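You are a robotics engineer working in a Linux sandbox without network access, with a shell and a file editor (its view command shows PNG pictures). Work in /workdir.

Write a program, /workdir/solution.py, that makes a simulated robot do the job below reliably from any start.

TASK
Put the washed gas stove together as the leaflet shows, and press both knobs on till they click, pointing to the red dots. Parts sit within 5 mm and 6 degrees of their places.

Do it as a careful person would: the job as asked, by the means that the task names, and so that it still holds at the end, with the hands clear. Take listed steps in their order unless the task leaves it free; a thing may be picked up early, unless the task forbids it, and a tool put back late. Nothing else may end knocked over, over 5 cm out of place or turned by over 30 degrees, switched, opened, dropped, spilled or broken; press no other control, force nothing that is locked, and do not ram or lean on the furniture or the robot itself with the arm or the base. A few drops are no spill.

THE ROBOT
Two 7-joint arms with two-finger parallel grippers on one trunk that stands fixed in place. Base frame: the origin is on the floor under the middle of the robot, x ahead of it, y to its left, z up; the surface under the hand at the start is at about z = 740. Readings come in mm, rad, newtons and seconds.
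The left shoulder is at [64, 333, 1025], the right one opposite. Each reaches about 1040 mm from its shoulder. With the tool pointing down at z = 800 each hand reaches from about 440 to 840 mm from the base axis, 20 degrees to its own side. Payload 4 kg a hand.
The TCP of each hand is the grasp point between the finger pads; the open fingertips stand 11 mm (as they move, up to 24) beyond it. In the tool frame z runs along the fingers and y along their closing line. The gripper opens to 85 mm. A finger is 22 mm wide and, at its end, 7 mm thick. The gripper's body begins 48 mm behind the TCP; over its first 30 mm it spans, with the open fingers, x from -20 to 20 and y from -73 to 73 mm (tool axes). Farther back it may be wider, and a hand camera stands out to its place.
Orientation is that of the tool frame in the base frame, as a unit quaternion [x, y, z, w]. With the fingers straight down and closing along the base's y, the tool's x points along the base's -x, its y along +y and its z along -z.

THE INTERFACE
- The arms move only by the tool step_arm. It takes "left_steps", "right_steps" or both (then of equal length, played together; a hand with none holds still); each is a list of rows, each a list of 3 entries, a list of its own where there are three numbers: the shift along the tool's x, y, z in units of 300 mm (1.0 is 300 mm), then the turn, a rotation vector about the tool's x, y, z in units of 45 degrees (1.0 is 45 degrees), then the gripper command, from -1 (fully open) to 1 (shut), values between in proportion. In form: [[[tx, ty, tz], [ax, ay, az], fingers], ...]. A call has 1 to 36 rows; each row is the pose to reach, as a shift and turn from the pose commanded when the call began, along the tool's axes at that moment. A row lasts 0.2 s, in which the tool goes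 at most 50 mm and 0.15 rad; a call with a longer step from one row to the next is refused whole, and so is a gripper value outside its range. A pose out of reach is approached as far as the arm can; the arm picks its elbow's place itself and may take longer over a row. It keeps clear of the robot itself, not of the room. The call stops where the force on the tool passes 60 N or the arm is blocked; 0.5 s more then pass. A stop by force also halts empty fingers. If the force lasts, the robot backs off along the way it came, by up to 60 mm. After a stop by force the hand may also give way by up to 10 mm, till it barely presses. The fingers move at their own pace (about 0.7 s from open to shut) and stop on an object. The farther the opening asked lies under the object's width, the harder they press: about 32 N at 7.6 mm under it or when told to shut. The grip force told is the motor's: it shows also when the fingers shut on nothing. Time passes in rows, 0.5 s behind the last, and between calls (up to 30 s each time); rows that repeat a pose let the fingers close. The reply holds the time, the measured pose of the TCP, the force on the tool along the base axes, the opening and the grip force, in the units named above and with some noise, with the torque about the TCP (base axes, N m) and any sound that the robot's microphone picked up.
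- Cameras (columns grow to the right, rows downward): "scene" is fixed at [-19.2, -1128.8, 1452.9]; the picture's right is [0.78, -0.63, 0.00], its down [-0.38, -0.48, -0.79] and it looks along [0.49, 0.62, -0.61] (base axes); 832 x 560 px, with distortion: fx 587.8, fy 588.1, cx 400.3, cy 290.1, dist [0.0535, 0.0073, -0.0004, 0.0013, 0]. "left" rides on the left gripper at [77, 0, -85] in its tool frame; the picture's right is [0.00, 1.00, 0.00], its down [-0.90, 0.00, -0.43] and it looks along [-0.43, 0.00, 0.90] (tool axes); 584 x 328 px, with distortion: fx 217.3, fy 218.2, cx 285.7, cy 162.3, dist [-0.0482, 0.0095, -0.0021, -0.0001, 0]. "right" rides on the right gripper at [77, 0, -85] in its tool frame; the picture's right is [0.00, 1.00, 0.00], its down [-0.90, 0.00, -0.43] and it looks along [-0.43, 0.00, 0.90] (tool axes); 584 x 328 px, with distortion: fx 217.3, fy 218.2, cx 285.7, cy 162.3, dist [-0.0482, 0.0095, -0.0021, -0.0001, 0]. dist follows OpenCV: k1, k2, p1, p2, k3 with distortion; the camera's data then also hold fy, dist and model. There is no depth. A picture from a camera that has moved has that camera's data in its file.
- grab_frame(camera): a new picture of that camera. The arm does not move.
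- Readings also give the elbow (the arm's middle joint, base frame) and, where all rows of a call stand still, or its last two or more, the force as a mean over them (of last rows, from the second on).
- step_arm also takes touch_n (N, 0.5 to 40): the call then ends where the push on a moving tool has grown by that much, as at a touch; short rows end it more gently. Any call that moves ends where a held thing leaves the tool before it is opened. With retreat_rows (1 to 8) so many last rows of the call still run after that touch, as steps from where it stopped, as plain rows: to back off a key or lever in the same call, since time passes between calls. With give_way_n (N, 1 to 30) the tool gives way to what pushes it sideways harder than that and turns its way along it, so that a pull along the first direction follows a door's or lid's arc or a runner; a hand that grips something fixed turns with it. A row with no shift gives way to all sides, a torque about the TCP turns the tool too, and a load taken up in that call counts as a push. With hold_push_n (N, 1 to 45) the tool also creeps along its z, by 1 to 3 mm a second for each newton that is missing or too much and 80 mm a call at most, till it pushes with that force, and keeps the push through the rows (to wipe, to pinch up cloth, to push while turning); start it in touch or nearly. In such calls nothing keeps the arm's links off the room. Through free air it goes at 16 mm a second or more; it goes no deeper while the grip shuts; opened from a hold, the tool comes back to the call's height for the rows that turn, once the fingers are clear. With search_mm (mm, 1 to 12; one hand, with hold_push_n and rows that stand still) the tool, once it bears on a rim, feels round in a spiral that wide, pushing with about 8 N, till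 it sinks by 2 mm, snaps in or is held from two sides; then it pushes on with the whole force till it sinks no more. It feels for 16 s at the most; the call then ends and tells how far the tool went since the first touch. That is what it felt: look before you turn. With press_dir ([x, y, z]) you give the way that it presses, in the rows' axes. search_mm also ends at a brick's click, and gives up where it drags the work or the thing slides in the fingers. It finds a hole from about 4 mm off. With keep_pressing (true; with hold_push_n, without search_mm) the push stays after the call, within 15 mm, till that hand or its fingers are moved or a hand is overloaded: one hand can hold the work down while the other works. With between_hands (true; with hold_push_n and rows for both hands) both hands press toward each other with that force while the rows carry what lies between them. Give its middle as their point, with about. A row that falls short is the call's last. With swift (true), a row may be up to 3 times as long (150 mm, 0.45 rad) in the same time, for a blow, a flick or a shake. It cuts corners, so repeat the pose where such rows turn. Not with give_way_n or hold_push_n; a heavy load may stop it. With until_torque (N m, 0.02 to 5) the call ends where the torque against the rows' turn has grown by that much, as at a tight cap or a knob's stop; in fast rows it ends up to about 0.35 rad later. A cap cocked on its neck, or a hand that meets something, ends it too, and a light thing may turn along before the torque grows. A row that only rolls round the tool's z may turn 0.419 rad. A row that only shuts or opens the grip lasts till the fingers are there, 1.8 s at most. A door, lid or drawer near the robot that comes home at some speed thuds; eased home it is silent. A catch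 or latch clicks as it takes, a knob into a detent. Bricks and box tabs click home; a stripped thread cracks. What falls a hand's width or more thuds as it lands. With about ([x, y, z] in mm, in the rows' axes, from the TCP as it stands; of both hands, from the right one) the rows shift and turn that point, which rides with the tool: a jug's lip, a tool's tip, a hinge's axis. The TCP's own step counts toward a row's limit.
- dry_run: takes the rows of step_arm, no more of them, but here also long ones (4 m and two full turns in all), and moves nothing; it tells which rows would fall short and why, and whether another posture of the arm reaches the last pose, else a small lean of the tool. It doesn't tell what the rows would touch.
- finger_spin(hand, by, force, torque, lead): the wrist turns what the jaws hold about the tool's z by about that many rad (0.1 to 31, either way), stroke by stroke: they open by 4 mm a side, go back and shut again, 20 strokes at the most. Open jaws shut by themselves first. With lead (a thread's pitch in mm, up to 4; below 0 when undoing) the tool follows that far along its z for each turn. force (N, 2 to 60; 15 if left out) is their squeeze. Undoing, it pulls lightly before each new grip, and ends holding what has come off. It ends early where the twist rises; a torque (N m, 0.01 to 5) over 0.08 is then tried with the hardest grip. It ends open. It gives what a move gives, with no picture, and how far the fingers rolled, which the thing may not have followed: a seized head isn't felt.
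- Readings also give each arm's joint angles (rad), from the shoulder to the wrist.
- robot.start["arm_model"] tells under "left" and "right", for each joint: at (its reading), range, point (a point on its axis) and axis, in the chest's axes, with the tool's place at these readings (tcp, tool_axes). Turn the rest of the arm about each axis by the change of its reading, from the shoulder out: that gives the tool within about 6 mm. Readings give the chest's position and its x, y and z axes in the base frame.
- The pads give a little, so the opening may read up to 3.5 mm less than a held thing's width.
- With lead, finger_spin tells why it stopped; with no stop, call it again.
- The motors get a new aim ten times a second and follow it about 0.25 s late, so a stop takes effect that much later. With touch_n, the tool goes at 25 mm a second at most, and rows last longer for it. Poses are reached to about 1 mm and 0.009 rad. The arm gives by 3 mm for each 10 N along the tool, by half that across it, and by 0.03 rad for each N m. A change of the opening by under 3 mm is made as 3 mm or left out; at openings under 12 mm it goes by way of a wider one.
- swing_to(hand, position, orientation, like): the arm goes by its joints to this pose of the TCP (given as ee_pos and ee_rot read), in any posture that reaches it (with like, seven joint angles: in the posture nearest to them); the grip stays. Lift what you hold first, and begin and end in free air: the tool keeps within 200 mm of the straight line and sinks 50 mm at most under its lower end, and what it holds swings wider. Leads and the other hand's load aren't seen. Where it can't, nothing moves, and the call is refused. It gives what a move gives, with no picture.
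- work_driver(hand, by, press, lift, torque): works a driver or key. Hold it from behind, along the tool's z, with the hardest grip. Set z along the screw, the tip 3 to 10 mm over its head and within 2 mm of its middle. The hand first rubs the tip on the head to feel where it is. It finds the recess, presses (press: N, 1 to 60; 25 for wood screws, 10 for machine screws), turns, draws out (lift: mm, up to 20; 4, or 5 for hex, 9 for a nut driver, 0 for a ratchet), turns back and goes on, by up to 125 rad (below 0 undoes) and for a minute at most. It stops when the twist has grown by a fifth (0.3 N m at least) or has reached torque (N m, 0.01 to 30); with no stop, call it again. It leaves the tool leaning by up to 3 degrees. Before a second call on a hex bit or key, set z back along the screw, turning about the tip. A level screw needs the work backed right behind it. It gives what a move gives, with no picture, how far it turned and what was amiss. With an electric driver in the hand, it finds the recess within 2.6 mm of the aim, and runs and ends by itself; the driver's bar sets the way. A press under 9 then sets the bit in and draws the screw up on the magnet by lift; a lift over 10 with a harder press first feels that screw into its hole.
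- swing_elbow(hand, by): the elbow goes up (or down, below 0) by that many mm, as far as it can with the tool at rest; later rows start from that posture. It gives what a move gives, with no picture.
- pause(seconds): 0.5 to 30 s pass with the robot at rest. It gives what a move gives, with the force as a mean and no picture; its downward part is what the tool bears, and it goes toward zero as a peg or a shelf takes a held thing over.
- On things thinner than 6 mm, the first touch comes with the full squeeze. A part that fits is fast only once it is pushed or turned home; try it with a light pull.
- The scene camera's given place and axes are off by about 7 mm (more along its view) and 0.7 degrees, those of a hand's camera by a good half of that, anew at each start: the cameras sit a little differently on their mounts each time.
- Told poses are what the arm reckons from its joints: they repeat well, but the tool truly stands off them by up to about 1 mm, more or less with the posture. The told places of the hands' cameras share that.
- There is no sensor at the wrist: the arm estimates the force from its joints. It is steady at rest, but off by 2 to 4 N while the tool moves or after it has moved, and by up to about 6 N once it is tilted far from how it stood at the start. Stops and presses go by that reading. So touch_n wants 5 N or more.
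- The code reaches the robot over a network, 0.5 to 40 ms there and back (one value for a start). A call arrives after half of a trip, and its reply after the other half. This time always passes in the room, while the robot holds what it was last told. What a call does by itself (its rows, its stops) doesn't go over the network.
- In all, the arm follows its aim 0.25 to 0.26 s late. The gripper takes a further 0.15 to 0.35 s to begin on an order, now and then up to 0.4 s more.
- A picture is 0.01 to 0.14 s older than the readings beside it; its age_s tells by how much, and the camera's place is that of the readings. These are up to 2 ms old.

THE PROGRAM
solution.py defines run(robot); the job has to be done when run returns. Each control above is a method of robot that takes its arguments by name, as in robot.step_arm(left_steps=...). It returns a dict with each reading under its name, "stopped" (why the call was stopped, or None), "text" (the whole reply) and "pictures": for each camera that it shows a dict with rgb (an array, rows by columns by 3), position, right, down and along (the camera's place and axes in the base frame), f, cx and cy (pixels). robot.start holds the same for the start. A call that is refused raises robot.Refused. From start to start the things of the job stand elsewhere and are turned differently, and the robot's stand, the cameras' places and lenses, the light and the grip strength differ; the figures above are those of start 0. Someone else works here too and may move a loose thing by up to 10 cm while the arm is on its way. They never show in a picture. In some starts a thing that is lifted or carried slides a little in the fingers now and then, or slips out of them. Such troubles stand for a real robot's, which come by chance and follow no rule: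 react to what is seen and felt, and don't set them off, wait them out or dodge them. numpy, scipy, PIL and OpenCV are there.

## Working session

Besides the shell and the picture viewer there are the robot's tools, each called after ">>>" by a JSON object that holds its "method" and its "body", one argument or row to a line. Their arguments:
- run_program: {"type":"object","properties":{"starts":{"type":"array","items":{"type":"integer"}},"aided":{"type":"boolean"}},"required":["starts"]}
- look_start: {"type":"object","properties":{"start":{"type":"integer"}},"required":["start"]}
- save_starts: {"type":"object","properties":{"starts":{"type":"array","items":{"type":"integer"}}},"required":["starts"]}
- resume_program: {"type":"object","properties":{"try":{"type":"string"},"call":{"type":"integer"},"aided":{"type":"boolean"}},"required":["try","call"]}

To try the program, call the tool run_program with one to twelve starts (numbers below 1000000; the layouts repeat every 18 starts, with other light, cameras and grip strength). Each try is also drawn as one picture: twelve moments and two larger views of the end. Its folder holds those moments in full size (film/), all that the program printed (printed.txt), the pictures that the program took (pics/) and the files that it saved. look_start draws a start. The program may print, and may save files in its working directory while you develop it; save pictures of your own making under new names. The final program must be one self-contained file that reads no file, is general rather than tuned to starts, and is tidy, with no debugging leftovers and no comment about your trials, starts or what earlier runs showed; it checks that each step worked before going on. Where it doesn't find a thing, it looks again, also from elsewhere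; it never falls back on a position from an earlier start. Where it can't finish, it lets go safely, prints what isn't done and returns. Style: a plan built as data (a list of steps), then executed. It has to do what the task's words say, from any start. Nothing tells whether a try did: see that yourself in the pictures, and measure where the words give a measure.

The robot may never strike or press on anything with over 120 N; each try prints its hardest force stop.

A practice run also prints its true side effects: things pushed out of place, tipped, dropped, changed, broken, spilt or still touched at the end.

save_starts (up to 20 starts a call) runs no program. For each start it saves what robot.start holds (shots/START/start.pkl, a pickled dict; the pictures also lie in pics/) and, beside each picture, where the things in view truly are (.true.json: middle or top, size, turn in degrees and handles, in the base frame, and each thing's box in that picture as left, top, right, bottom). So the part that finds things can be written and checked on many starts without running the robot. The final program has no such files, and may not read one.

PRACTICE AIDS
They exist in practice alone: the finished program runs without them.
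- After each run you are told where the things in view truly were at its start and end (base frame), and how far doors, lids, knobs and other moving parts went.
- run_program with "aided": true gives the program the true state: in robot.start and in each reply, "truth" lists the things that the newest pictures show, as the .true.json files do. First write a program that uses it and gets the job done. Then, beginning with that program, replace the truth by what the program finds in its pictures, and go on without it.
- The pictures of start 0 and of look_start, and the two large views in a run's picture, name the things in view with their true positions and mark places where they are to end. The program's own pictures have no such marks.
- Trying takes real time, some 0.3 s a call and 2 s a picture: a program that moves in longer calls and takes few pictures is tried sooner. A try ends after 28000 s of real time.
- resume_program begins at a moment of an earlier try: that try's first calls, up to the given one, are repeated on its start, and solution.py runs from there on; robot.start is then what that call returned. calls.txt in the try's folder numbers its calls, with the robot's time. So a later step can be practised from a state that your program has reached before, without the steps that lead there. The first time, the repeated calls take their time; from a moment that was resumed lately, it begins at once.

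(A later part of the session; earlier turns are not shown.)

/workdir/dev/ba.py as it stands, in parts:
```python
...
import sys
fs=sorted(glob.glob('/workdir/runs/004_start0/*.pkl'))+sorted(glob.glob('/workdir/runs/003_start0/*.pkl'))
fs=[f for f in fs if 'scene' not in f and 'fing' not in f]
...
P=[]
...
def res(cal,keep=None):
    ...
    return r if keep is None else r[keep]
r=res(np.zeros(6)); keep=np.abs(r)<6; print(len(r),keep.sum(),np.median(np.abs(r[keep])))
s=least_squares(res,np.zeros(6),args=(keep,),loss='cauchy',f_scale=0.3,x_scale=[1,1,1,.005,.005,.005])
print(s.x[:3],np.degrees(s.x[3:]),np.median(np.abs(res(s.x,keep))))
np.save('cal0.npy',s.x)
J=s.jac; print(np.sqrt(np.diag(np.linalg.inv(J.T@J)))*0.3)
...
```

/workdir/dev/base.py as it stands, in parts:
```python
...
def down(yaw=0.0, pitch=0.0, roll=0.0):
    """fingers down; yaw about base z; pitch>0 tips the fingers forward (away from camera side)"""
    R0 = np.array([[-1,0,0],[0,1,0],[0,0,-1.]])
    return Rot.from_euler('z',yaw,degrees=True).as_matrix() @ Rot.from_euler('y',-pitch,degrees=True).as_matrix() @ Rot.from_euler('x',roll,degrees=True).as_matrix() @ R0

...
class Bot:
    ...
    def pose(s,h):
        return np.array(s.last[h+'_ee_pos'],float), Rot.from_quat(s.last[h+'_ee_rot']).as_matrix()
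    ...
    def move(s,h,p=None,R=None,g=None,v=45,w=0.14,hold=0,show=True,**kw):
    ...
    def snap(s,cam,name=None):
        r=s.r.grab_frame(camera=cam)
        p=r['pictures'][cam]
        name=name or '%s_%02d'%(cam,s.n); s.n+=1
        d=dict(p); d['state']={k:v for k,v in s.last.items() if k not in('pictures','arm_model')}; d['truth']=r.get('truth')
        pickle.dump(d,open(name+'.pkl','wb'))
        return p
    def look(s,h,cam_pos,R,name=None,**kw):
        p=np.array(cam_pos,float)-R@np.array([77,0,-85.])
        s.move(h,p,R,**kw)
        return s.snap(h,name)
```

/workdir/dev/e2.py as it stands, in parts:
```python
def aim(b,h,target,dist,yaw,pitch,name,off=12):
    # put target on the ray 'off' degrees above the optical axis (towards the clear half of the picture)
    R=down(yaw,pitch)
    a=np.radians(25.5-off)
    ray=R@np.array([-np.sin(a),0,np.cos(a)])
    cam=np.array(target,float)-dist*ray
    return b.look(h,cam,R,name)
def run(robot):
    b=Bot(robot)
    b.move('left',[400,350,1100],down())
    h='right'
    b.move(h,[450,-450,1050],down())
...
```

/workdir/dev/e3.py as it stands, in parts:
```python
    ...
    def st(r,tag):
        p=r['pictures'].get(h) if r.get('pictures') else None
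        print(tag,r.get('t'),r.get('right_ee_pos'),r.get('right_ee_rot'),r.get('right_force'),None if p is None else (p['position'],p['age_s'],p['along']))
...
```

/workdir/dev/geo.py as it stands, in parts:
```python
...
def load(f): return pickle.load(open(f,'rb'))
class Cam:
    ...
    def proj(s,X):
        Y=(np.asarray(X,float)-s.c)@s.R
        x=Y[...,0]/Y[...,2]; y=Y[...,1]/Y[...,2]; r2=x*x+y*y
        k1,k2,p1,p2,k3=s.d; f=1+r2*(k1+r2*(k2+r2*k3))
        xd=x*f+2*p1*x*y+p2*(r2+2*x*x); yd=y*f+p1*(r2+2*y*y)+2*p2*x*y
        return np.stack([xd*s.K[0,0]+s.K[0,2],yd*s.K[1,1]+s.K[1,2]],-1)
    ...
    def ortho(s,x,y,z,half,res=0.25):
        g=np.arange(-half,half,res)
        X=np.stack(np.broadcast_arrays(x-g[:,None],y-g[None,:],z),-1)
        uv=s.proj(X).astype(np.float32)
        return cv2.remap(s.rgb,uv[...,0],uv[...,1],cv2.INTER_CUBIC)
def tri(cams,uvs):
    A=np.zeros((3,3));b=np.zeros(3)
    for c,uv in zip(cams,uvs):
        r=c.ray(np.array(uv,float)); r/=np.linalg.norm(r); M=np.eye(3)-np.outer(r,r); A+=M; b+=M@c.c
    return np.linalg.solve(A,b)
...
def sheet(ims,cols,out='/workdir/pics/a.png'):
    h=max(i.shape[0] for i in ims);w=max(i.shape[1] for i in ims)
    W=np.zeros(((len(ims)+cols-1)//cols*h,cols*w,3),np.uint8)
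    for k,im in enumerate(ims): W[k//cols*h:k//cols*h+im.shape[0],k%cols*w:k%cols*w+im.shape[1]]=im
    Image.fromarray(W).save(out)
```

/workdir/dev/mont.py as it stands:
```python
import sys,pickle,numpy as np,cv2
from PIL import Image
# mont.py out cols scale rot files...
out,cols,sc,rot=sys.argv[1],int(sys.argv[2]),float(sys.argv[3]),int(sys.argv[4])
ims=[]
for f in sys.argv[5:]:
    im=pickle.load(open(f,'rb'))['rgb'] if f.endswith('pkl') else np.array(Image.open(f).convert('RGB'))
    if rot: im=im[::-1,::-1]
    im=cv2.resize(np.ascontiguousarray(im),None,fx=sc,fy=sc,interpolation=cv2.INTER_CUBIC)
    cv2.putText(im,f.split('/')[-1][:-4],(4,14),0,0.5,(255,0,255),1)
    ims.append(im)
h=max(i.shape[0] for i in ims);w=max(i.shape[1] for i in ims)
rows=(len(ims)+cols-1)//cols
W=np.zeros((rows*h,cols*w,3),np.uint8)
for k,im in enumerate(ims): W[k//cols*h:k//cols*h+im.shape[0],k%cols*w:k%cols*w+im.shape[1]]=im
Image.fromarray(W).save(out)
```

>>> {"method": "run_program", "body": {
  "starts": [0]
}}

```text
start 0: the program ran to its end; ended at 50 s after 48 calls; force stops 0; side effects: none; picture: runs/005_start0/film.png
truly, at the start (base frame, mm): gas stove middle [450.0, -350.0, 784.0], turned -90.0 degrees; drip tray middle [383.0, -742.0, 750.0], turned -32.0 degrees; large burner head middle [509.0, -861.0, 757.0], turned -32.0 degrees; large brass burner cap middle [400.0, -877.0, 754.0], turned -32.0 degrees; pan support middle [567.0, -714.0, 770.0], turned -32.0 degrees; drip tray middle [419.0, 16.0, 750.0], turned -46.0 degrees; small burner head middle [517.0, 159.0, 757.0], turned -46.0 degrees; small brass burner cap middle [407.0, 152.0, 754.0], turned -46.0 degrees; pan support middle [605.0, 28.0, 770.0], turned -46.0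 degrees; stove knob middle [612.0, -842.0, 756.0], turned -52.0 degrees; stove knob middle [623.0, 162.0, 756.0], turned -116.0 degrees; blue tray middle [494.0, -777.0, 745.0], turned -77.0 degrees; light blue tray middle [521.0, 74.0, 745.0], turned -91.0 degrees
truly, at the end (base frame, mm): gas stove middle [450.0, -350.0, 784.0], turned -90.0 degrees; drip tray middle [383.0, -742.0, 750.0], turned -32.0 degrees; large burner head middle [509.0, -861.0, 757.0], turned -32.0 degrees; large brass burner cap middle [400.0, -877.0, 754.0], turned -32.0 degrees; pan support middle [567.0, -714.0, 770.0], turned -32.0 degrees; drip tray middle [419.0, 16.0, 750.0], turned -46.0 degrees; small burner head middle [517.0, 159.0, 757.0], turned -46.0 degrees; small brass burner cap middle [407.0, 152.0, 754.0], turned -46.0 degrees; pan support middle [605.0, 28.0, 770.0], turned -46.0 degrees; stove knob middle [612.0, -842.0, 756.0], turned -52.0 degrees; stove knob middle [623.0, 162.0, 756.0], turned -116.0 degrees; leaflet middle [730.0, -366.0, 873.0], turned -87.0 degrees; blue glass cloth middle [381.0, 327.0, 760.0], its own corners [[422.0, 266.0, 753.0], [350.0, 303.0, 741.0], [343.0, 368.0, 741.0], [437.0, 340.0, 757.0]], 21% lying open; red dishcloth middle [529.0, 338.0, 757.0], its own corners [[539.0, 346.0, 741.0], [503.0, 308.0, 741.0], [513.0, 406.0, 755.0], [588.0, 378.0, 741.0]], 21% lying open; blue tray middle [494.0, -777.0, 745.0], turned -77.0 degrees; green tea towel middle [690.0, 319.0, 760.0], its own corners [[761.0, 329.0, 741.0], [648.0, 342.0, 741.0], [670.0, 244.0, 755.0], [745.0, 229.0, 743.0]], 17% lying open
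-2.4] None
fb 22.9 [450.1, -450.2, 1000.0] [-0.259, 0.966, -0.001, -0.002] [0.9, 1.0, -2.1] None
  pause 23.9 [449.5, -450.9, 1000.0] [-0.259, 0.966, 0.0, 0.001] [0.6, 2.5, -3.0] None
fb 25.8 [346.5, -510.0, 969.4] [-0.259, 0.966, 0.0, 0.0] [0.4, 3.8, -1.3] None
  pause 26.8 [346.5, -509.9, 969.4] [-0.259, 0.966, 0.0, 0.0] [0.4, 3.3, -0.9] None
fb 28.6 [449.7, -450.5, 999.8] [-0.259, 0.966, 0.0, 0.001] [-1.1, 2.1, -0.9] None
  pause 29.6 [449.7, -450.4, 999.9] [-0.259, 0.966, 0.0, 0.001] [-1.2, 2.0, -0.9] None
fbh 31.9 [345.8, -510.0, 970.2] [-0.259, 0.966, 0.0, 0.0] [2.8, 2.6, -2.0] None
  pause 32.9 [345.7, -510.1, 970.2] [-0.259, 0.966, 0.0, 0.0] [2.8, 2.5, -2.1] None
fbh 34.4 [450.8, -450.2, 999.6] [-0.259, 0.966, 0.0, 0.0] [0.2, 0.9, -1.4] None
  pause 35.4 [450.6, -450.3, 999.7] [-0.259, 0.966, 0.0, 0.001] [0.1, 0.8, -1.4] None
fbh 36.9 [346.0, -510.1, 969.9] [-0.259, 0.966, 0.0, 0.001] [1.9, 1.6, 0.6] None
  pause 38.0 [346.3, -510.0, 969.9] [-0.259, 0.966, 0.0, 0.0] [1.9, 1.7, 0.5] None
fbh 39.5 [450.0, -449.8, 999.5] [-0.259, 0.966, 0.0, 0.0] [0.1, 1.6, -1.9] None
  pause 40.5 [449.8, -449.9, 999.6] [-0.259, 0.966, 0.0, 0.001] [0.1, 1.6, -1.9] None
fbh 42.0 [345.6, -510.1, 969.8] [-0.259, 0.966, 0.0, 0.001] [1.7, 2.3, -0.9] None
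  pause 43.0 [345.7, -510.0, 969.6] [-0.259, 0.966, 0.0, 0.0] [1.8, 2.3, -1.0] None
fbh 44.5 [449.9, -449.5, 999.8] [-0.259, 0.966, 0.0, 0.0] [-1.0, 0.7, -0.2] None
  pause 45.5 [449.7, -449.5, 999.8] [-0.259, 0.966, 0.0, 0.001] [-1.1, 0.8, -0.3] None
small 46.2 [449.8, -449.5, 999.8] [-0.259, 0.966, 0.0, 0.001] [-1.1, 0.6, -0.2] None
small 46.9 [449.2, -450.5, 999.7] [-0.259, 0.966, 0.0, 0.001] [0.6, 0.3, 1.0] None
small 47.6 [449.2, -450.4, 999.8] [-0.259, 0.966, 0.0, 0.001] [0.6, 0.3, 1.1] None
small 48.4 [449.2, -450.4, 999.8] [-0.259, 0.966, 0.0, 0.001] [0.7, 0.5, 1.0] None
small 49.0 [448.7, -451.3, 999.7] [-0.259, 0.966, 0.0, 0.001] [0.9, -0.2, -1.1] None
small 49.8 [448.7, -451.2, 999.8] [-0.259, 0.966, 0.0, 0.001] [0.9, -0.1, -1.0] None
{'stopped': None, 'text': 'right hand would fall short: row 1, 2 (row 1: joint 4 at its end (1 is at the shoulder); short by 122.0 mm and 0.0 rad; no clear posture reaches the last pose from here)', 'right hand would fall short': 'row 1, 2 (row 1: joint 4 at its end (1 is at the shoulder); short by 122.0 mm and 0.0 rad; no clear posture reaches the last pose from here)', 'pictures': {}}
{'stopped': None, 'text': 'every row is in reach', 'every row is in reach': '', 'pictures': {}}
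```

```bash
cat /workdir/runs/005_start0/printed.txt
```

```text
left t 4.7 aim [ 400  350 1100] at [400.5, 349.8, 1100.0] F [0.5, 0.7, -0.5] T [0.02, -0.13, 0.09] gap 85.3 0.0 stop None []
right t 6.8 aim [ 450 -450 1000] at [449.8, -451.3, 999.9] F [1.5, 1.1, -2.4] T [-0.16, 0.28, 0.12] gap 85.3 0.0 stop None []
dict_keys(['stopped', 'text', 'taken', 'pictures'])
taken
grab None None None None (array([ 383.7, -490.2, 1083.5]), 0.043, array([ 0.3735,  0.2156, -0.9022]))
grab None None None None (array([ 383.7, -490.2, 1083.5]), 0.053, array([ 0.3735,  0.2156, -0.9022]))
pause 7.8 [449.8, -451.3, 1000.1] [-0.259, 0.966, 0.0, 0.001] [1.7, 1.1, -2.5] None
grab None None None None (array([ 383.7, -490.2, 1083.7]), 0.049, array([ 0.3739,  0.2156, -0.902 ]))
pause 8.9 [449.8, -451.3, 1000.1] [-0.259, 0.966, 0.0, 0.001] [1.6, 1.1, -2.5] None
grab None None None None (array([ 383.7, -490.2, 1083.7]), 0.034, array([ 0.3737,  0.2156, -0.9021]))
pause 9.9 [449.8, -451.3, 1000.1] [-0.259, 0.966, 0.0, 0.001] [1.7, 1.0, -2.5] None
grab None None None None (array([ 383.7, -490.2, 1083.7]), 0.03, array([ 0.3737,  0.2156, -0.9021]))
pause 10.9 [449.8, -451.3, 1000.1] [-0.259, 0.966, 0.0, 0.001] [1.7, 1.1, -2.6] None
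grab None None None None (array([ 383.7, -490.2, 1083.7]), 0.036, array([ 0.3737,  0.2156, -0.9021]))
zero 12.4 [450.3, -450.3, 1000.2] [-0.259, 0.966, 0.0, 0.001] [1.1, 0.9, -2.8] None
zero 13.1 [450.3, -450.5, 1000.1] [-0.259, 0.966, 0.0, 0.0] [1.0, 0.9, -2.8] None
zero 13.8 [450.3, -450.5, 1000.2] [-0.259, 0.966, 0.0, 0.001] [0.9, 0.7, -2.8] None
zero 14.5 [450.3, -450.5, 1000.2] [-0.259, 0.966, 0.0, 0.001] [1.0, 0.6, -2.8] None
fb 15.8 [345.5, -509.8, 969.6] [-0.259, 0.966, 0.0, 0.002] [1.3, 1.5, -0.9] None
  pause 16.8 [345.7, -509.6, 969.6] [-0.259, 0.966, 0.0, 0.0] [1.2, 1.6, -1.0] None
fb 18.7 [449.3, -451.0, 999.7] [-0.259, 0.966, 0.0, 0.001] [-0.4, 0.1, -0.8] None
  pause 19.7 [449.3, -451.0, 999.8] [-0.259, 0.966, 0.0, 0.001] [-0.3, 0.1, -0.8] None
fb 20.8 [344.6, -511.6, 970.2] [-0.259, 0.966, 0.001, 0.003] [0.4, 1.2, 0.6] None
  pause 21.8 [345.3, -511.2, 969.9] [-0.259, 0.966, 0.0, 0.0] [1.5, 2.3, -2.4] None
fb 22.9 [450.1, -450.2, 1000.0] [-0.259, 0.966, -0.001, -0.002] [0.9, 1.0, -2.1] None
  pause 23.9 [449.5, -450.9, 1000.0] [-0.259, 0.966, 0.0, 0.001] [0.6, 2.5, -3.0] None
fb 25.8 [346.5, -510.0, 969.4] [-0.259, 0.966, 0.0, 0.0] [0.4, 3.8, -1.3] None
  pause 26.8 [346.5, -509.9, 969.4] [-0.259, 0.966, 0.0, 0.0] [0.4, 3.3, -0.9] None
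fb 28.6 [449.7, -450.5, 999.8] [-0.259, 0.966, 0.0, 0.001] [-1.1, 2.1, -0.9] None
  pause 29.6 [449.7, -450.4, 999.9] [-0.259, 0.966, 0.0, 0.001] [-1.2, 2.0, -0.9] None
fbh 31.9 [345.8, -510.0, 970.2] [-0.259, 0.966, 0.0, 0.0] [2.8, 2.6, -2.0] None
  pause 32.9 [345.7, -510.1, 970.2] [-0.259, 0.966, 0.0, 0.0] [2.8, 2.5, -2.1] None
fbh 34.4 [450.8, -450.2, 999.6] [-0.259, 0.966, 0.0, 0.0] [0.2, 0.9, -1.4] None
  pause 35.4 [450.6, -450.3, 999.7] [-0.259, 0.966, 0.0, 0.001] [0.1, 0.8, -1.4] None
fbh 36.9 [346.0, -510.1, 969.9] [-0.259, 0.966, 0.0, 0.001] [1.9, 1.6, 0.6] None
  pause 38.0 [346.3, -510.0, 969.9] [-0.259, 0.966, 0.0, 0.0] [1.9, 1.7, 0.5] None
fbh 39.5 [450.0, -449.8, 999.5] [-0.259, 0.966, 0.0, 0.0] [0.1, 1.6, -1.9] None
  pause 40.5 [449.8, -449.9, 999.6] [-0.259, 0.966, 0.0, 0.001] [0.1, 1.6, -1.9] None
fbh 42.0 [345.6, -510.1, 969.8] [-0.259, 0.966, 0.0, 0.001] [1.7, 2.3, -0.9] None
  pause 43.0 [345.7, -510.0, 969.6] [-0.259, 0.966, 0.0, 0.0] [1.8, 2.3, -1.0] None
fbh 44.5 [449.9, -449.5, 999.8] [-0.259, 0.966, 0.0, 0.0] [-1.0, 0.7, -0.2] None
  pause 45.5 [449.7, -449.5, 999.8] [-0.259, 0.966, 0.0, 0.001] [-1.1, 0.8, -0.3] None
small 46.2 [449.8, -449.5, 999.8] [-0.259, 0.966, 0.0, 0.001] [-1.1, 0.6, -0.2] None
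small 46.9 [449.2, -450.5, 999.7] [-0.259, 0.966, 0.0, 0.001] [0.6, 0.3, 1.0] None
small 47.6 [449.2, -450.4, 999.8] [-0.259, 0.966, 0.0, 0.001] [0.6, 0.3, 1.1] None
small 48.4 [449.2, -450.4, 999.8] [-0.259, 0.966, 0.0, 0.001] [0.7, 0.5, 1.0] None
small 49.0 [448.7, -451.3, 999.7] [-0.259, 0.966, 0.0, 0.001] [0.9, -0.2, -1.1] None
small 49.8 [448.7, -451.2, 999.8] [-0.259, 0.966, 0.0, 0.001] [0.9, -0.1, -1.0] None
{'stopped': None, 'text': 'right hand would fall short: row 1, 2 (row 1: joint 4 at its end (1 is at the shoulder); short by 122.0 mm and 0.0 rad; no clear posture reaches the last pose from here)', 'right hand would fall short': 'row 1, 2 (row 1: joint 4 at its end (1 is at the shoulder); short by 122.0 mm and 0.0 rad; no clear posture reaches the last pose from here)', 'pictures': {}}
{'stopped': None, 'text': 'every row is in reach', 'every row is in reach': '', 'pictures': {}}
```

```bash
cd /workdir/dev && cat > t.py <<'EOF'
from geo import *
np.set_printoptions(precision=2,suppress=True,linewidth=200)
for s in range(18):
    d=load(f'/workdir/shots/{s}/start.pkl'); o=[]
    for h in ('left','right'):
        c=Cam(d['pictures'][h]); R=Rot.from_quat(d[h+'_ee_rot']).as_matrix()
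        o+= [R.T@(c.c-d[h+'_ee_pos']), (R.T@c.R)[:,2]*100, np.array(d['arm_model'][h]['tcp'])+d['chest position']-d[h+'_ee_pos']]
    print(s,*o)
for f in sorted(glob.glob('/workdir/runs/004_start0/*.pkl')):
    p=load(f); st=p['state']; R=Rot.from_quat(st['right_ee_rot']).as_matrix(); c=Cam(p)
    print(f[-10:],R.T@(c.c-st['right_ee_pos']), (R.T@c.R)[:,2]*100, (c.c-st['right_ee_pos'])-R@[77,0,-85])
EOF
python3 t.py
```

```text
0 [ 77.4   -0.15 -85.4 ] [-43.05  -0.04  90.26] [-0.2  0.1  0.1] [ 75.9  -0.3 -83.5] [-43.01  -0.05  90.28] [-0.1 -0.2 -0.1]
1 [ 75.8   0.6 -85.9] [-43.07   0.01  90.25] [0.2 0.3 0.1] [ 80.2   1.  -82.1] [-43.08  -0.07  90.25] [0.1 0.2 0. ]
2 [ 77.73   0.27 -85.66] [-42.98  -0.03  90.29] [-0.2 -0.1  0. ] [ 76.6   -0.95 -83.4 ] [-42.92   0.06  90.32] [-0.1 -0.2  0.1]
3 [ 76.3   0.5 -85.5] [-43.06   0.03  90.26] [ 0.  -0.1  0.2] [ 77.6    0.26 -83.6 ] [-43.    -0.05  90.28] [-0.2  0.   0.2]
4 [ 77.2    1.05 -85.9 ] [-43.05  -0.02  90.26] [-0.3  0.   0.3] [ 77.7  -0.1 -83.1] [-43.1    0.02  90.23] [-0.3  0.2  0.1]
5 [ 76.5   -0.55 -85.6 ] [-43.05  -0.16  90.26] [-0.1 -0.3 -0.1] [ 76.1    0.75 -83.1 ] [-42.96  -0.16  90.3 ] [ 0.  -0.5 -0.1]
6 [ 76.3  -0.4 -85.6] [-43.03   0.09  90.27] [ 0.2 -0.1 -0.1] [ 76.5    1.05 -83.3 ] [-43.03   0.05  90.27] [ 0.  -0.2 -0.1]
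7 [ 76.5  -0.3 -85.7] [-43.12   0.11  90.22] [0.  0.3 0.2] [ 76.8    1.15 -83.4 ] [-43.04  -0.02  90.26] [0.1 0.4 0.2]
8 [ 76.17   0.12 -85.35] [-42.94  -0.17  90.31] [ 0.  -0.1 -0.1] [ 77.2   0.5 -83.2] [-42.94  -0.12  90.31] [ 0.1 -0.1 -0.2]
9 [ 77.7  -0.1 -85.7] [-42.91  -0.2   90.32] [ 0.1  0.3 -0.2] [ 76.9  -0.7 -83.2] [-43.03  -0.09  90.27] [ 0.   0.4 -0.1]
10 [ 77.6    0.06 -85.7 ] [-42.92   0.04  90.32] [ 0.  -0.3 -0. ] [ 77.   -0.8 -83.7] [-42.96  -0.02  90.3 ] [-0.2 -0.4  0.1]
11 [ 77.43  -0.9  -85.86] [-42.8   -0.02  90.38] [ 0.  -0.5 -0.1] [ 75.9  -0.2 -83.2] [-42.96   0.08  90.3 ] [ 0.1 -0.1 -0.1]
12 [ 76.7   -0.82 -85.6 ] [-43.06   0.07  90.25] [-0.1  0.   0. ] [ 76.1    0.51 -83.4 ] [-43.09  -0.16  90.24] [-0.2  0.2 -0.3]
13 [ 77.3    0.27 -85.8 ] [-43.13  -0.1   90.22] [ 0.1  0.  -0.1] [ 77.3   -1.02 -83.4 ] [-43.15   0.05  90.21] [0.  0.3 0. ]
14 [ 76.43   0.4  -85.45] [-42.98   0.04  90.29] [ 0.  -0.1 -0. ] [ 77.7   0.3 -83.8] [-43.07   0.03  90.25] [-0.4  0.3 -0.1]
15 [ 76.9  -0.6 -85.6] [-43.24  -0.08  90.17] [-0.2 -0.2 -0.1] [ 76.2   0.2 -83.6] [-43.17  -0.01  90.2 ] [-0.2 -0.2  0. ]
16 [ 77.6   -0.12 -85.7 ] [-43.08   0.17  90.25] [ 0.3 -0.2 -0.2] [ 76.4  -0.9 -83.1] [-42.99   0.14  90.29] [ 0.1 -0.3 -0.2]
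17 [ 76.5   -0.15 -85.6 ] [-43.03   0.03  90.27] [-0.2 -0.2  0.1] [ 76.93   0.53 -83.66] [-42.92   0.15  90.32] [-0.2 -0.1  0. ]
0/cal0.pkl [ 76.32   0.41 -83.83] [-42.99   0.12  90.29] [ 0.64 -0.48 -1.17]
0/cal1.pkl [ 76.15   0.08 -83.29] [-43.14  -0.    90.22] [ 0.66 -0.54 -1.72]
0/cal2.pkl [ 76.23  -0.62 -83.79] [-43.09   0.1   90.24] [ 0.76 -0.62 -1.21]
0/cal3.pkl [ 76.79  -1.01 -83.5 ] [-43.06   0.1   90.25] [ 0.87 -0.56 -1.5 ]
0/cal4.pkl [ 77.12  -0.23 -83.59] [-43.02  -0.2   90.28] [ 0.22 -0.12 -1.41]
0/cal5.pkl [ 77.5   -0.53 -83.84] [-42.97  -0.08  90.29] [ 0.49 -0.24 -1.26]
0/cal6.pkl [ 76.74  -0.66 -83.25] [-43.1    0.05  90.23] [ 0.97 -0.67 -1.47]
0/cal7.pkl [ 76.49   0.47 -83.51] [-43.01   0.    90.28] [ 0.96 -0.71 -1.14]
0/cal8.pkl [ 76.16  -0.37 -83.68] [-43.19   0.07  90.19] [ 0.45 -0.36 -1.5 ]
0/capA.pkl [ 76.37   0.12 -83.5 ] [-43.16   0.03  90.21] [ 0.84 -0.54 -1.29]
0/capS.pkl [ 77.44   0.5  -83.61] [-43.07  -0.03  90.25] [ 0.7  -0.46 -1.29]
/dripA.pkl [ 76.39   0.49 -83.25] [-43.1   -0.02  90.23] [ 1.11 -0.29 -1.53]
/fing0.pkl [ 75.87  -0.34 -83.75] [-43.03   0.06  90.27] [ 1.13 -0.35 -1.25]
fing10.pkl [ 76.07  -0.41 -84.01] [-42.97  -0.11  90.3 ] [ 0.94 -0.4  -0.99]
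fing25.pkl [ 76.87  -0.54 -83.75] [-43.04   0.06  90.26] [ 0.13 -0.55 -1.25]
fing40.pkl [ 76.17  -0.11 -83.71] [-43.    -0.11  90.28] [ 0.84 -0.1  -1.29]
fing55.pkl [ 76.57  -0.29 -83.65] [-43.04   0.13  90.26] [ 0.43 -0.3  -1.35]
fing70.pkl [ 76.37  -0.64 -83.65] [-43.04   0.07  90.26] [ 0.63 -0.65 -1.35]
fing85.pkl [ 76.27  -0.51 -83.71] [-42.94  -0.11  90.31] [ 0.74 -0.5  -1.29]
/headA.pkl [ 76.53  -0.02 -83.45] [-42.97   0.12  90.3 ] [ 0.65 -0.57 -1.37]
/headS.pkl [ 77.33   0.58 -83.74] [-42.94  -0.11  90.31] [ 0.77 -0.42 -1.12]
/knobA.pkl [ 76.48   0.12 -83.64] [-43.06   0.11  90.26] [ 0.73 -0.46 -1.18]
/knobS.pkl [ 77.15   0.21 -83.36] [-43.02   0.15  90.27] [ 0.89 -0.6  -1.27]
leafA0.pkl [ 76.84  -0.21 -83.5 ] [-43.     0.1   90.28] [ 0.99 -0.22 -1.13]
leafA1.pkl [ 76.84  -0.22 -83.49] [-43.03   0.14  90.27] [ 1.   -0.23 -1.14]
leafA2.pkl [ 76.94  -0.36 -83.69] [-42.97  -0.06  90.3 ] [ 0.8  -0.35 -1.04]
leafA3.pkl [ 76.89  -0.5  -83.42] [-43.01   0.19  90.28] [ 0.99 -0.5  -1.23]
leafB0.pkl [ 77.36  -0.3  -83.38] [-43.22   0.03  90.18] [ 0.63 -0.3  -1.54]
leafB1.pkl [ 76.89  -0.48 -83.44] [-43.07   0.11  90.25] [ 1.   -0.47 -1.21]
leafB2.pkl [ 76.89  -0.4  -83.42] [-43.07   0.11  90.25] [ 0.99 -0.4  -1.23]
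leafB3.pkl [ 76.84  -0.61 -83.14] [-43.03   0.04  90.27] [ 1.19 -0.62 -1.43]
/sockL.pkl [ 77.37  -0.75 -83.55] [-43.08   0.07  90.24] [ 0.97  0.19 -1.36]
/stemL.pkl [ 76.4   -0.43 -83.66] [-43.02   0.02  90.27] [ 0.61 -0.43 -1.34]
stemL3.pkl [ 77.78  -0.69 -84.07] [-43.03   0.05  90.27] [ 0.68 -0.13 -1.21]
/stemR.pkl [ 76.26  -0.59 -83.71] [-42.97   0.09  90.3 ] [ 0.74 -0.58 -1.29]
stemR2.pkl [ 76.52   0.6  -83.48] [-42.98  -0.    90.29] [ 0.72 -0.26 -1.52]
/suppA.pkl [ 76.53  -0.17 -83.42] [-43.16   0.05  90.21] [ 0.55 -0.69 -1.4 ]
/suppS.pkl [ 77.12  -0.56 -83.52] [-43.08   0.16  90.25] [ 0.79 -0.72 -1.17]
```

```bash
cd /workdir/dev && cat > t.py <<'EOF'
exec(open('ba.py').read().split("r=res(np.zeros(6))")[0].replace("+sorted(glob.glob('/workdir/runs/003_start0/*.pkl'))",""))
np.set_printoptions(precision=3,suppress=True,linewidth=200)
# keep pairs by homography-free RANSAC on essential matrix
P2=[]
for i,j,ra,rb in P:
    if len(ra)<15: continue
    a=ra[:,:2]/ra[:,2:];b=rb[:,:2]/rb[:,2:]
    mv=np.linalg.norm(a-b,axis=1)>0.02
    if mv.sum()<15: continue
    H,m=cv2.findHomography(a[mv],b[mv],cv2.RANSAC,0.6/217)
    if H is None or m.sum()<15: continue
    m=m.ravel()>0
    P2.append((i,j,ra[mv][m],rb[mv][m]))
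P[:]=P2
r=res(np.zeros(6)); keep=np.abs(r)<8; print(len(r),keep.sum(),np.median(np.abs(r[keep])))
s=least_squares(res,np.zeros(6),args=(keep,),loss='cauchy',f_scale=0.3,x_scale=[1,1,1,.005,.005,.005])
print(s.x[:3],np.degrees(s.x[3:]),np.median(np.abs(res(s.x,keep))))
np.save('cal0.npy',s.x)
r=res(s.x);k=0
for i,j,ra,rb in P:
    q=r[k:k+len(ra)];k+=len(ra)
    if len(q)>60: print(fs[i][-10:],fs[j][-10:],len(q),np.median(q).round(2),q.std().round(2))
EOF
python3 t.py | head -70
```

```text
3375 3360 1.0515391263381981
[ 5.058 -1.68   2.318] [0.138 0.099 0.06 ] 0.293788595317377
0/cal7.pkl 0/cal0.pkl 62 -0.19 0.14
0/cal7.pkl 0/cal1.pkl 65 -0.34 0.11
leafA1.pkl leafA0.pkl 91 -0.07 0.14
leafA2.pkl leafA1.pkl 95 -1.68 0.48
leafA3.pkl leafA1.pkl 70 -3.71 1.09
leafA3.pkl leafA2.pkl 115 -2.45 0.88
leafB1.pkl leafB0.pkl 69 0.44 0.15
leafB2.pkl leafB1.pkl 87 -0.05 0.13
leafB3.pkl leafB2.pkl 66 0.05 0.19
```

```bash
cd /workdir/dev && python3 - <<'EOF'
s=open('base.py').read()
s=s.replace("""        s.move(h,p,R,**kw)
        return s.snap(h,name)""","""        s.move(h,p,R,show=False,**kw)
        s.last=s.r.pause(seconds=0.6)
        if np.linalg.norm(s.pose(h)[0]-p)>3: print('short',name,p,s.pose(h)[0])
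        return s.snap(h,name)""")
s+='''
def aim(b,h,target,dist,yaw,pitch,name,off=12):
    R=down(yaw,pitch)
    a=np.radians(25.5-off)
    ray=R@np.array([-np.sin(a),0,np.cos(a)])
    cam=np.array(target,float)-dist*ray
    return b.look(h,cam,R,name)
def truth(b,name,side):
    for t in b.last['truth'] if isinstance(b.last['truth'],list) else b.last['truth']['things']:
        if name in t['name'] and (t['centre'][1]>-350)==(side=='left'): return t
'''
open('base.py','w').write(s)
EOF
cat > e4.py <<'EOF'
def run(robot):
    b=Bot(robot)
    h='right'
    b.move('left',[400,350,1100],down())
    b.move(h,[500,-450,1050],down())
    k=0
    for yaw in (-120,-60,0,45,90):
        aim(b,h,[450,-350,815],260,yaw,0,'cal%d'%k); k+=1
    for yaw,pitch in ((60,25),(0,25),(-60,25),(0,-15)):
        aim(b,h,[450,-350,815],280,yaw,pitch,'cal%d'%k); k+=1
    aim(b,h,[365,-305,825],135,0,0,'stemL')
    aim(b,h,[365,-385,825],135,0,0,'stemR')
    aim(b,h,[365,-385,825],135,-90,0,'stemR2')
    aim(b,h,[480,-480,825],135,-90,0,'sockR2')
    aim(b,h,[480,-480,825],135,0,0,'sockR')
    aim(b,h,[480,-220,825],135,0,0,'sockL')
    b.move(h,[450,-400,950],down(80,30))
    aim(b,h,[365,-305,825],160,80,40,'stemL3',off=0)
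    aim(b,h,[480,-210,825],150,60,40,'sockL3',off=0)
    b.move(h,[450,-400,950],down(0,0))
    for g in (85,70,55,40,25,10,0):
        b.move(h,[400,-350,960],down(0,0),g=g,hold=5,show=False); b.snap(h,'fing%d'%g)
    b.move(h,[400,-350,950],down(0,0),g=85,hold=3)
    b.move(h,[400,-700,950],down(-60,0))
    for tgt,nm in (([383,-742,750],'drip'),([400,-877,754],'cap'),([509,-861,757],'head'),([612,-842,756],'knob'),([567,-714,770],'supp')):
        aim(b,h,tgt,200 if nm in('supp','drip') else 140,-40,20,nm+'A')
    b.move(h,[500,-800,950],down(-40,40))
    aim(b,h,[400,-877,754],200,-70,45,'capS',off=0)
    aim(b,h,[509,-861,757],200,-70,45,'headS',off=0)
    b.move(h,[500,-800,950],down(-40,40))
    aim(b,h,[567,-714,770],240,-10,42,'suppS',off=0)
    b.move(h,[450,-750,950],down(-40,0))
    aim(b,h,[383,-742,750],170,-100,0,'dripB')
    aim(b,h,[400,-877,754],140,-100,0,'capB')
    aim(b,h,[509,-861,757],140,-100,0,'headB')
    aim(b,h,[567,-714,770],190,-100,0,'suppB')
    b.move(h,[450,-600,1000],down(0,0))
    b.move(h,[450,-100,1000],down(40,0))
    for tgt,nm in (([419,16,750],'drip'),([407,152,754],'cap'),([517,159,757],'head'),([623,162,756],'knob'),([605,28,770],'supp')):
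        aim(b,h,tgt,200 if nm in('supp','drip') else 140,40,20,nm+'LA')
    b.move(h,[450,50,950],down(40,0))
    for tgt,nm in (([419,16,750],'drip'),([407,152,754],'cap'),([517,159,757],'head'),([605,28,770],'supp')):
        aim(b,h,tgt,190 if nm in('supp','drip') else 140,90,0,nm+'LB')
    b.move(h,[450,50,950],down(60,0))
    aim(b,h,[517,159,757],170,60,42,'headLS',off=0)
    b.move(h,[450,50,950],down(60,0))
    b.move(h,[450,-450,1050],down(0,0))
    h='left'
    b.move(h,[550,162,950],down(0,0))
    for k,(yaw,pitch) in enumerate(((0,0),(-60,0),(60,0),(0,25),(-60,30))):
        aim(b,h,[623,162,756],130,yaw,pitch,'Lknob%d'%k)
EOF
cat base.py e4.py > ../solution.py
```

```text
(no output)
```

>>> {"method": "run_program", "body": {
  "starts": [0],
  "aided": true
}}

```text
start 0: the program ran to its end; ended at 180 s after 162 calls; force stops 0; side effects: none; picture: runs/006_start0/film.png
truly, at the start (base frame, mm): gas stove middle [450.0, -350.0, 784.0], turned -90.0 degrees; drip tray middle [383.0, -742.0, 750.0], turned -32.0 degrees; large burner head middle [509.0, -861.0, 757.0], turned -32.0 degrees; large brass burner cap middle [400.0, -877.0, 754.0], turned -32.0 degrees; pan support middle [567.0, -714.0, 770.0], turned -32.0 degrees; drip tray middle [419.0, 16.0, 750.0], turned -46.0 degrees; small burner head middle [517.0, 159.0, 757.0], turned -46.0 degrees; small brass burner cap middle [407.0, 152.0, 754.0], turned -46.0 degrees; pan support middle [605.0, 28.0, 770.0], turned -46.0 degrees; stove knob middle [612.0, -842.0, 756.0], turned -52.0 degrees; stove knob middle [623.0, 162.0, 756.0], turned -116.0 degrees; blue tray middle [494.0, -777.0, 745.0], turned -77.0 degrees; light blue tray middle [521.0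, 74.0, 745.0], turned -91.0 degrees
truly, at the end (base frame, mm): gas stove middle [450.0, -350.0, 784.0], turned -90.0 degrees; drip tray middle [383.0, -742.0, 750.0], turned -32.0 degrees; large burner head middle [509.0, -861.0, 757.0], turned -32.0 degrees; large brass burner cap middle [400.0, -877.0, 754.0], turned -32.0 degrees; pan support middle [567.0, -714.0, 770.0], turned -32.0 degrees; drip tray middle [419.0, 16.0, 750.0], turned -46.0 degrees; small burner head middle [517.0, 159.0, 757.0], turned -46.0 degrees; small brass burner cap middle [407.0, 152.0, 754.0], turned -46.0 degrees; pan support middle [605.0, 28.0, 770.0], turned -46.0 degrees; stove knob middle [612.0, -842.0, 756.0], turned -52.0 degrees; stove knob middle [623.0, 162.0, 756.0], turned -116.0 degrees; light blue tray middle [521.0, 74.0, 745.0], turned -91.0 degrees; green tea towel middle [690.0, 319.0, 760.0], its own corners [[761.0, 329.0, 741.0], [648.0, 342.0, 741.0], [670.0, 244.0, 755.0], [745.0, 229.0, 743.0]], 17% lying open; red dishcloth middle [529.0, 338.0, 757.0], its own corners [[539.0, 346.0, 741.0], [503.0, 308.0, 741.0], [513.0, 406.0, 755.0], [588.0, 378.0, 741.0]], 21% lying open; blue glass cloth middle [381.0, 327.0, 760.0], its own corners [[422.0, 266.0, 753.0], [350.0, 303.0, 741.0], [343.0, 368.0, 741.0], [437.0, 340.0, 757.0]], 21% lying open; leaflet middle [730.0, -366.0, 873.0], turned -87.0 degrees
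4, 0.3] T [0.14, -0.08, 0.09] gap 85.3 0.0 stop None []
right t 6.0 aim [ 500 -450 1050] at [500.6, -449.1, 1049.7] F [1.2, 0.4, -0.7] T [-0.14, 0.18, 0.17] gap 85.3 0.0 stop None []
short cal0 [ 441.8478973  -364.11985606  982.8161793 ] [ 463.8 -399.3 1009.2]
short sockR2 [ 480.         -525.48487588  871.26993925] [ 445.1 -497.8  871.6]
right t 55.6 aim [ 450 -400  950] at [448.9, -398.1, 949.4] F [0.4, 0.1, -2.4] T [0.13, -0.13, 0.04] gap 85.3 0.0 stop None []
right t 62.7 aim [ 450 -400  950] at [448.5, -400.5, 950.0] F [-0.4, 2.2, -0.8] T [-0.43, 0.11, -0.05] gap 85.3 0.0 stop None []
right t 76.4 aim [ 400 -350  950] at [399.5, -350.0, 950.1] F [0.6, 0.3, -0.2] T [-0.06, 0.11, 0.05] gap 81.6 0.2 stop None []
right t 78.6 aim [ 400 -700  950] at [400.0, -699.9, 949.9] F [1.0, 0.8, -1.6] T [-0.15, 0.23, 0.04] gap 85.3 0.0 stop None []
right t 93.8 aim [ 500 -800  950] at [499.8, -800.0, 949.8] F [2.4, 2.8, -0.9] T [-0.34, 0.23, -0.46] gap 85.3 0.1 stop None []
right t 101.9 aim [ 500 -800  950] at [501.0, -799.2, 949.2] F [1.5, 1.1, -1.1] T [-0.15, -0.05, -0.17] gap 85.3 0.1 stop None []
right t 107.6 aim [ 450 -750  950] at [449.9, -749.8, 949.5] F [1.2, 2.0, -1.0] T [-0.22, 0.07, 0.06] gap 85.3 0.0 stop None []
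short capB [ 392.304321   -920.64436439  805.13178886] [ 377.4 -777.9  830.6]
short headB [ 501.304321   -904.64436439  808.13178886] [ 379.7 -778.6  829.8]
short suppB [ 561.3311891  -746.14942418  869.75028488] [ 380.5 -777.6  829.8]
right t 120.5 aim [ 450 -600 1000] at [449.5, -600.5, 1000.3] F [1.1, 0.8, 1.0] T [-0.04, 0.14, -0.14] gap 85.3 0.1 stop None []
right t 123.4 aim [ 450 -100 1000] at [449.7, -98.6, 999.6] F [0.7, 0.2, -1.0] T [0.11, 0.18, 0.05] gap 85.3 0.1 stop None []
right t 138.5 aim [450  50 950] at [449.9, 50.4, 951.1] F [1.4, 2.3, -1.3] T [-0.43, 0.35, -0.16] gap 85.3 0.0 stop None []
right t 150.3 aim [450  50 950] at [450.2, 49.7, 950.9] F [0.0, 2.1, -1.1] T [-0.3, -0.01, 0.03] gap 85.3 0.0 stop None []
right t 155.1 aim [450  50 950] at [449.2, 49.0, 949.3] F [1.5, 1.7, -2.4] T [-0.29, 0.26, 0.11] gap 85.3 0.0 stop None []
right t 158.0 aim [ 450 -450 1050] at [451.8, -449.4, 1050.2] F [1.0, 3.3, -2.8] T [-0.48, 0.22, -0.14] gap 85.3 0.0 stop None []
left t 160.7 aim [550 162 950] at [549.1, 162.5, 950.8] F [0.4, -0.1, 1.1] T [0.11, -0.13, -0.05] gap 85.3 0.0 stop None []
short Lknob1 [646.32605135 121.59809392 797.40808965] [649.8 125.9 797.2]
short Lknob4 [632.84893063 144.94115176 815.18650891] [630.6 118.6 820.3]
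```

```bash
cd /workdir/dev && sed -i 's#004_start0/\*.pkl#006_start0/*.pkl#; s#if .scene. not in f and#if "Lknob" not in f and#' ba.py && python3 t.py | head -40; cd ../runs/006_start0;  M="python3 /workdir/dev/mont.py"; $M /workdir/pics/a.png 3 1 1 fing*.pkl cal1.pkl cal4.pkl
```

```text
1584 1543 0.9852574283039971
[ 2.606 -1.191 -0.479] [ 0.106  0.507 -0.17 ] 0.10771195741338184
0/cal1.pkl 0/cal0.pkl 79 -0.1 0.1
0/cal5.pkl 0/cal3.pkl 67 -0.09 0.11
0/cal7.pkl 0/cal1.pkl 63 0.01 0.11
```

View /workdir/pics/a.png

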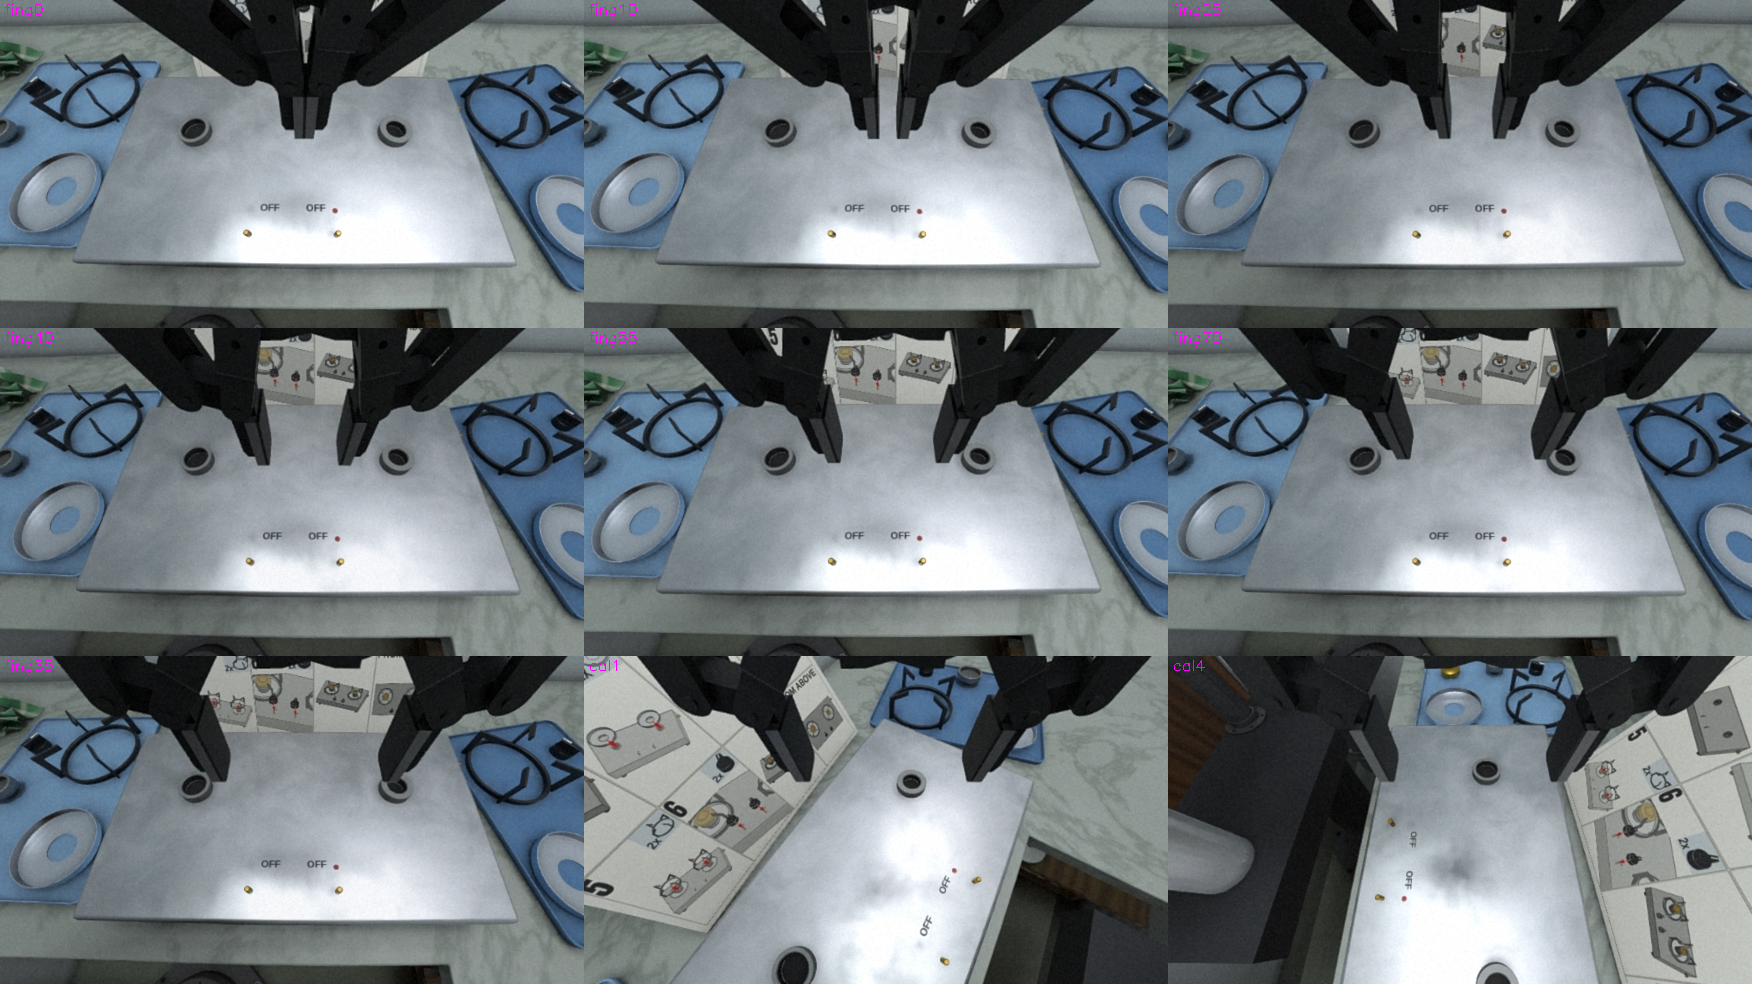

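```bash
cd /workdir/dev && cat >> geo.py <<'EOF'
from scipy.ndimage import map_coordinates, gaussian_filter
def edges(cam,X,T,rad,pol=0,thr=3):
    if not hasattr(cam,'g'): cam.g=gaussian_filter(cam.rgb.astype(np.float32).mean(2),0.6)
    p=cam.proj(X); t=cam.proj(X+0.2*T)-p; t/=np.linalg.norm(t,axis=1)[:,None]+1e-9
    n=np.stack([t[:,1],-t[:,0]],1)
    s=np.arange(-rad-1,rad+1.01,0.25)
    q=p[:,None]+s[None,:,None]*n[:,None]
    v=map_coordinates(cam.g,[q[...,1],q[...,0]],order=3,mode='nearest')
    g=v[:,4:]-v[:,:-4]; s=s[2:-2]
    g=np.abs(g) if pol==0 else g*pol
    k=np.argmax(g[:,1:-1],1)+1; i=np.arange(len(p))
    a,b,c=g[i,k-1],g[i,k],g[i,k+1]
    ok=(b>=a)&(b>=c)&(b>thr)&(p[:,0]>3)&(p[:,1]>3)&(p[:,0]<580)&(p[:,1]<324)
    o=s[k]+0.25*0.5*(a-c)/np.minimum(a-2*b+c,-1e-6)
    return p+o[:,None]*n,n,ok
def ring(c,r,a0=0,a1=360,n=60):
    a=np.radians(np.linspace(a0,a1,n,endpoint=False)); u=np.stack([np.cos(a),np.sin(a),0*a],-1)
    return np.array(c,float)+r*u, np.stack([-u[:,1],u[:,0],0*a],-1)
def seg(a,b,n=20):
    a=np.array(a,float);b=np.array(b,float); t=np.linspace(0.08,0.92,n)[:,None]
    return a+t*(b-a), np.tile((b-a)/np.linalg.norm(b-a),(n,1))
def fit(model,x0,cams,rads=(4,2.5,1.5,1.5),thr=3):
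    x=np.array(x0,float)
    for rad in rads:
        E=[[edges(c,X,T,rad,pol,thr) for X,T,pol in model(x,c)] for c in cams]
        def res(x):
            return np.concatenate([(np.sum((c.proj(X)-e[0])*e[1],1))[e[2]] for c,Ec in zip(cams,E) for (X,T,pol),e in zip(model(x,c),Ec)]+[1e-3*(x-x0)])
        s=least_squares(res,x,loss='cauchy',f_scale=0.3); x=s.x
    return x,np.median(np.abs(s.fun)),len(s.fun)
EOF
cat > t.py <<'EOF'
from geo import *
np.set_printoptions(precision=2,suppress=True,linewidth=200)
cal=np.load('cal0.npy')
C=lambda n: Cam(load(f'/workdir/runs/006_start0/{n}.pkl'),cal)
def blob(c,kind):
    im=c.rgb.astype(int); r,g,b=im[...,0],im[...,1],im[...,2]
    m=(r-g>40)&(r-b>40) if kind=='red' else (r-b>50)&(g-b>35)
    n,l,st,ce=cv2.connectedComponentsWithStats(m.astype(np.uint8))
    return [(ce[i],st[i,4]) for i in range(1,n) if st[i,4]>2]
cs=[C(n) for n in ('stemR','stemR2','stemL','stemL3','cal2','cal4','cal5')]
uv=[]
for c in cs:
    bl=blob(c,'red'); e=c.proj([390,-385,812]); uv.append(min(bl,key=lambda b:np.linalg.norm(b[0]-e))[0])
X=tri(cs,uv); print('dot',X,[ (c.proj(X)-u).round(2) for c,u in zip(cs,uv)])
ims=[C(n).ortho(450,-345,X[2],260,0.8) for n in ('fing85','cal6')]
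ims+=[C(n).ortho(380,-345,X[2],65,0.2) for n in ('stemR','stemL')]
sheet(ims,2)
EOF
python3 t.py
```

```text
dot [ 377.93 -386.65  813.59] [array([-0.01, -0.04]), array([ 0.84, -0.09]), array([-0.61, -0.25]), array([-1.21, -1.36]), array([ 0.28, -0.47]), array([0.21, 0.34]), array([0.04, 0.18])]
```

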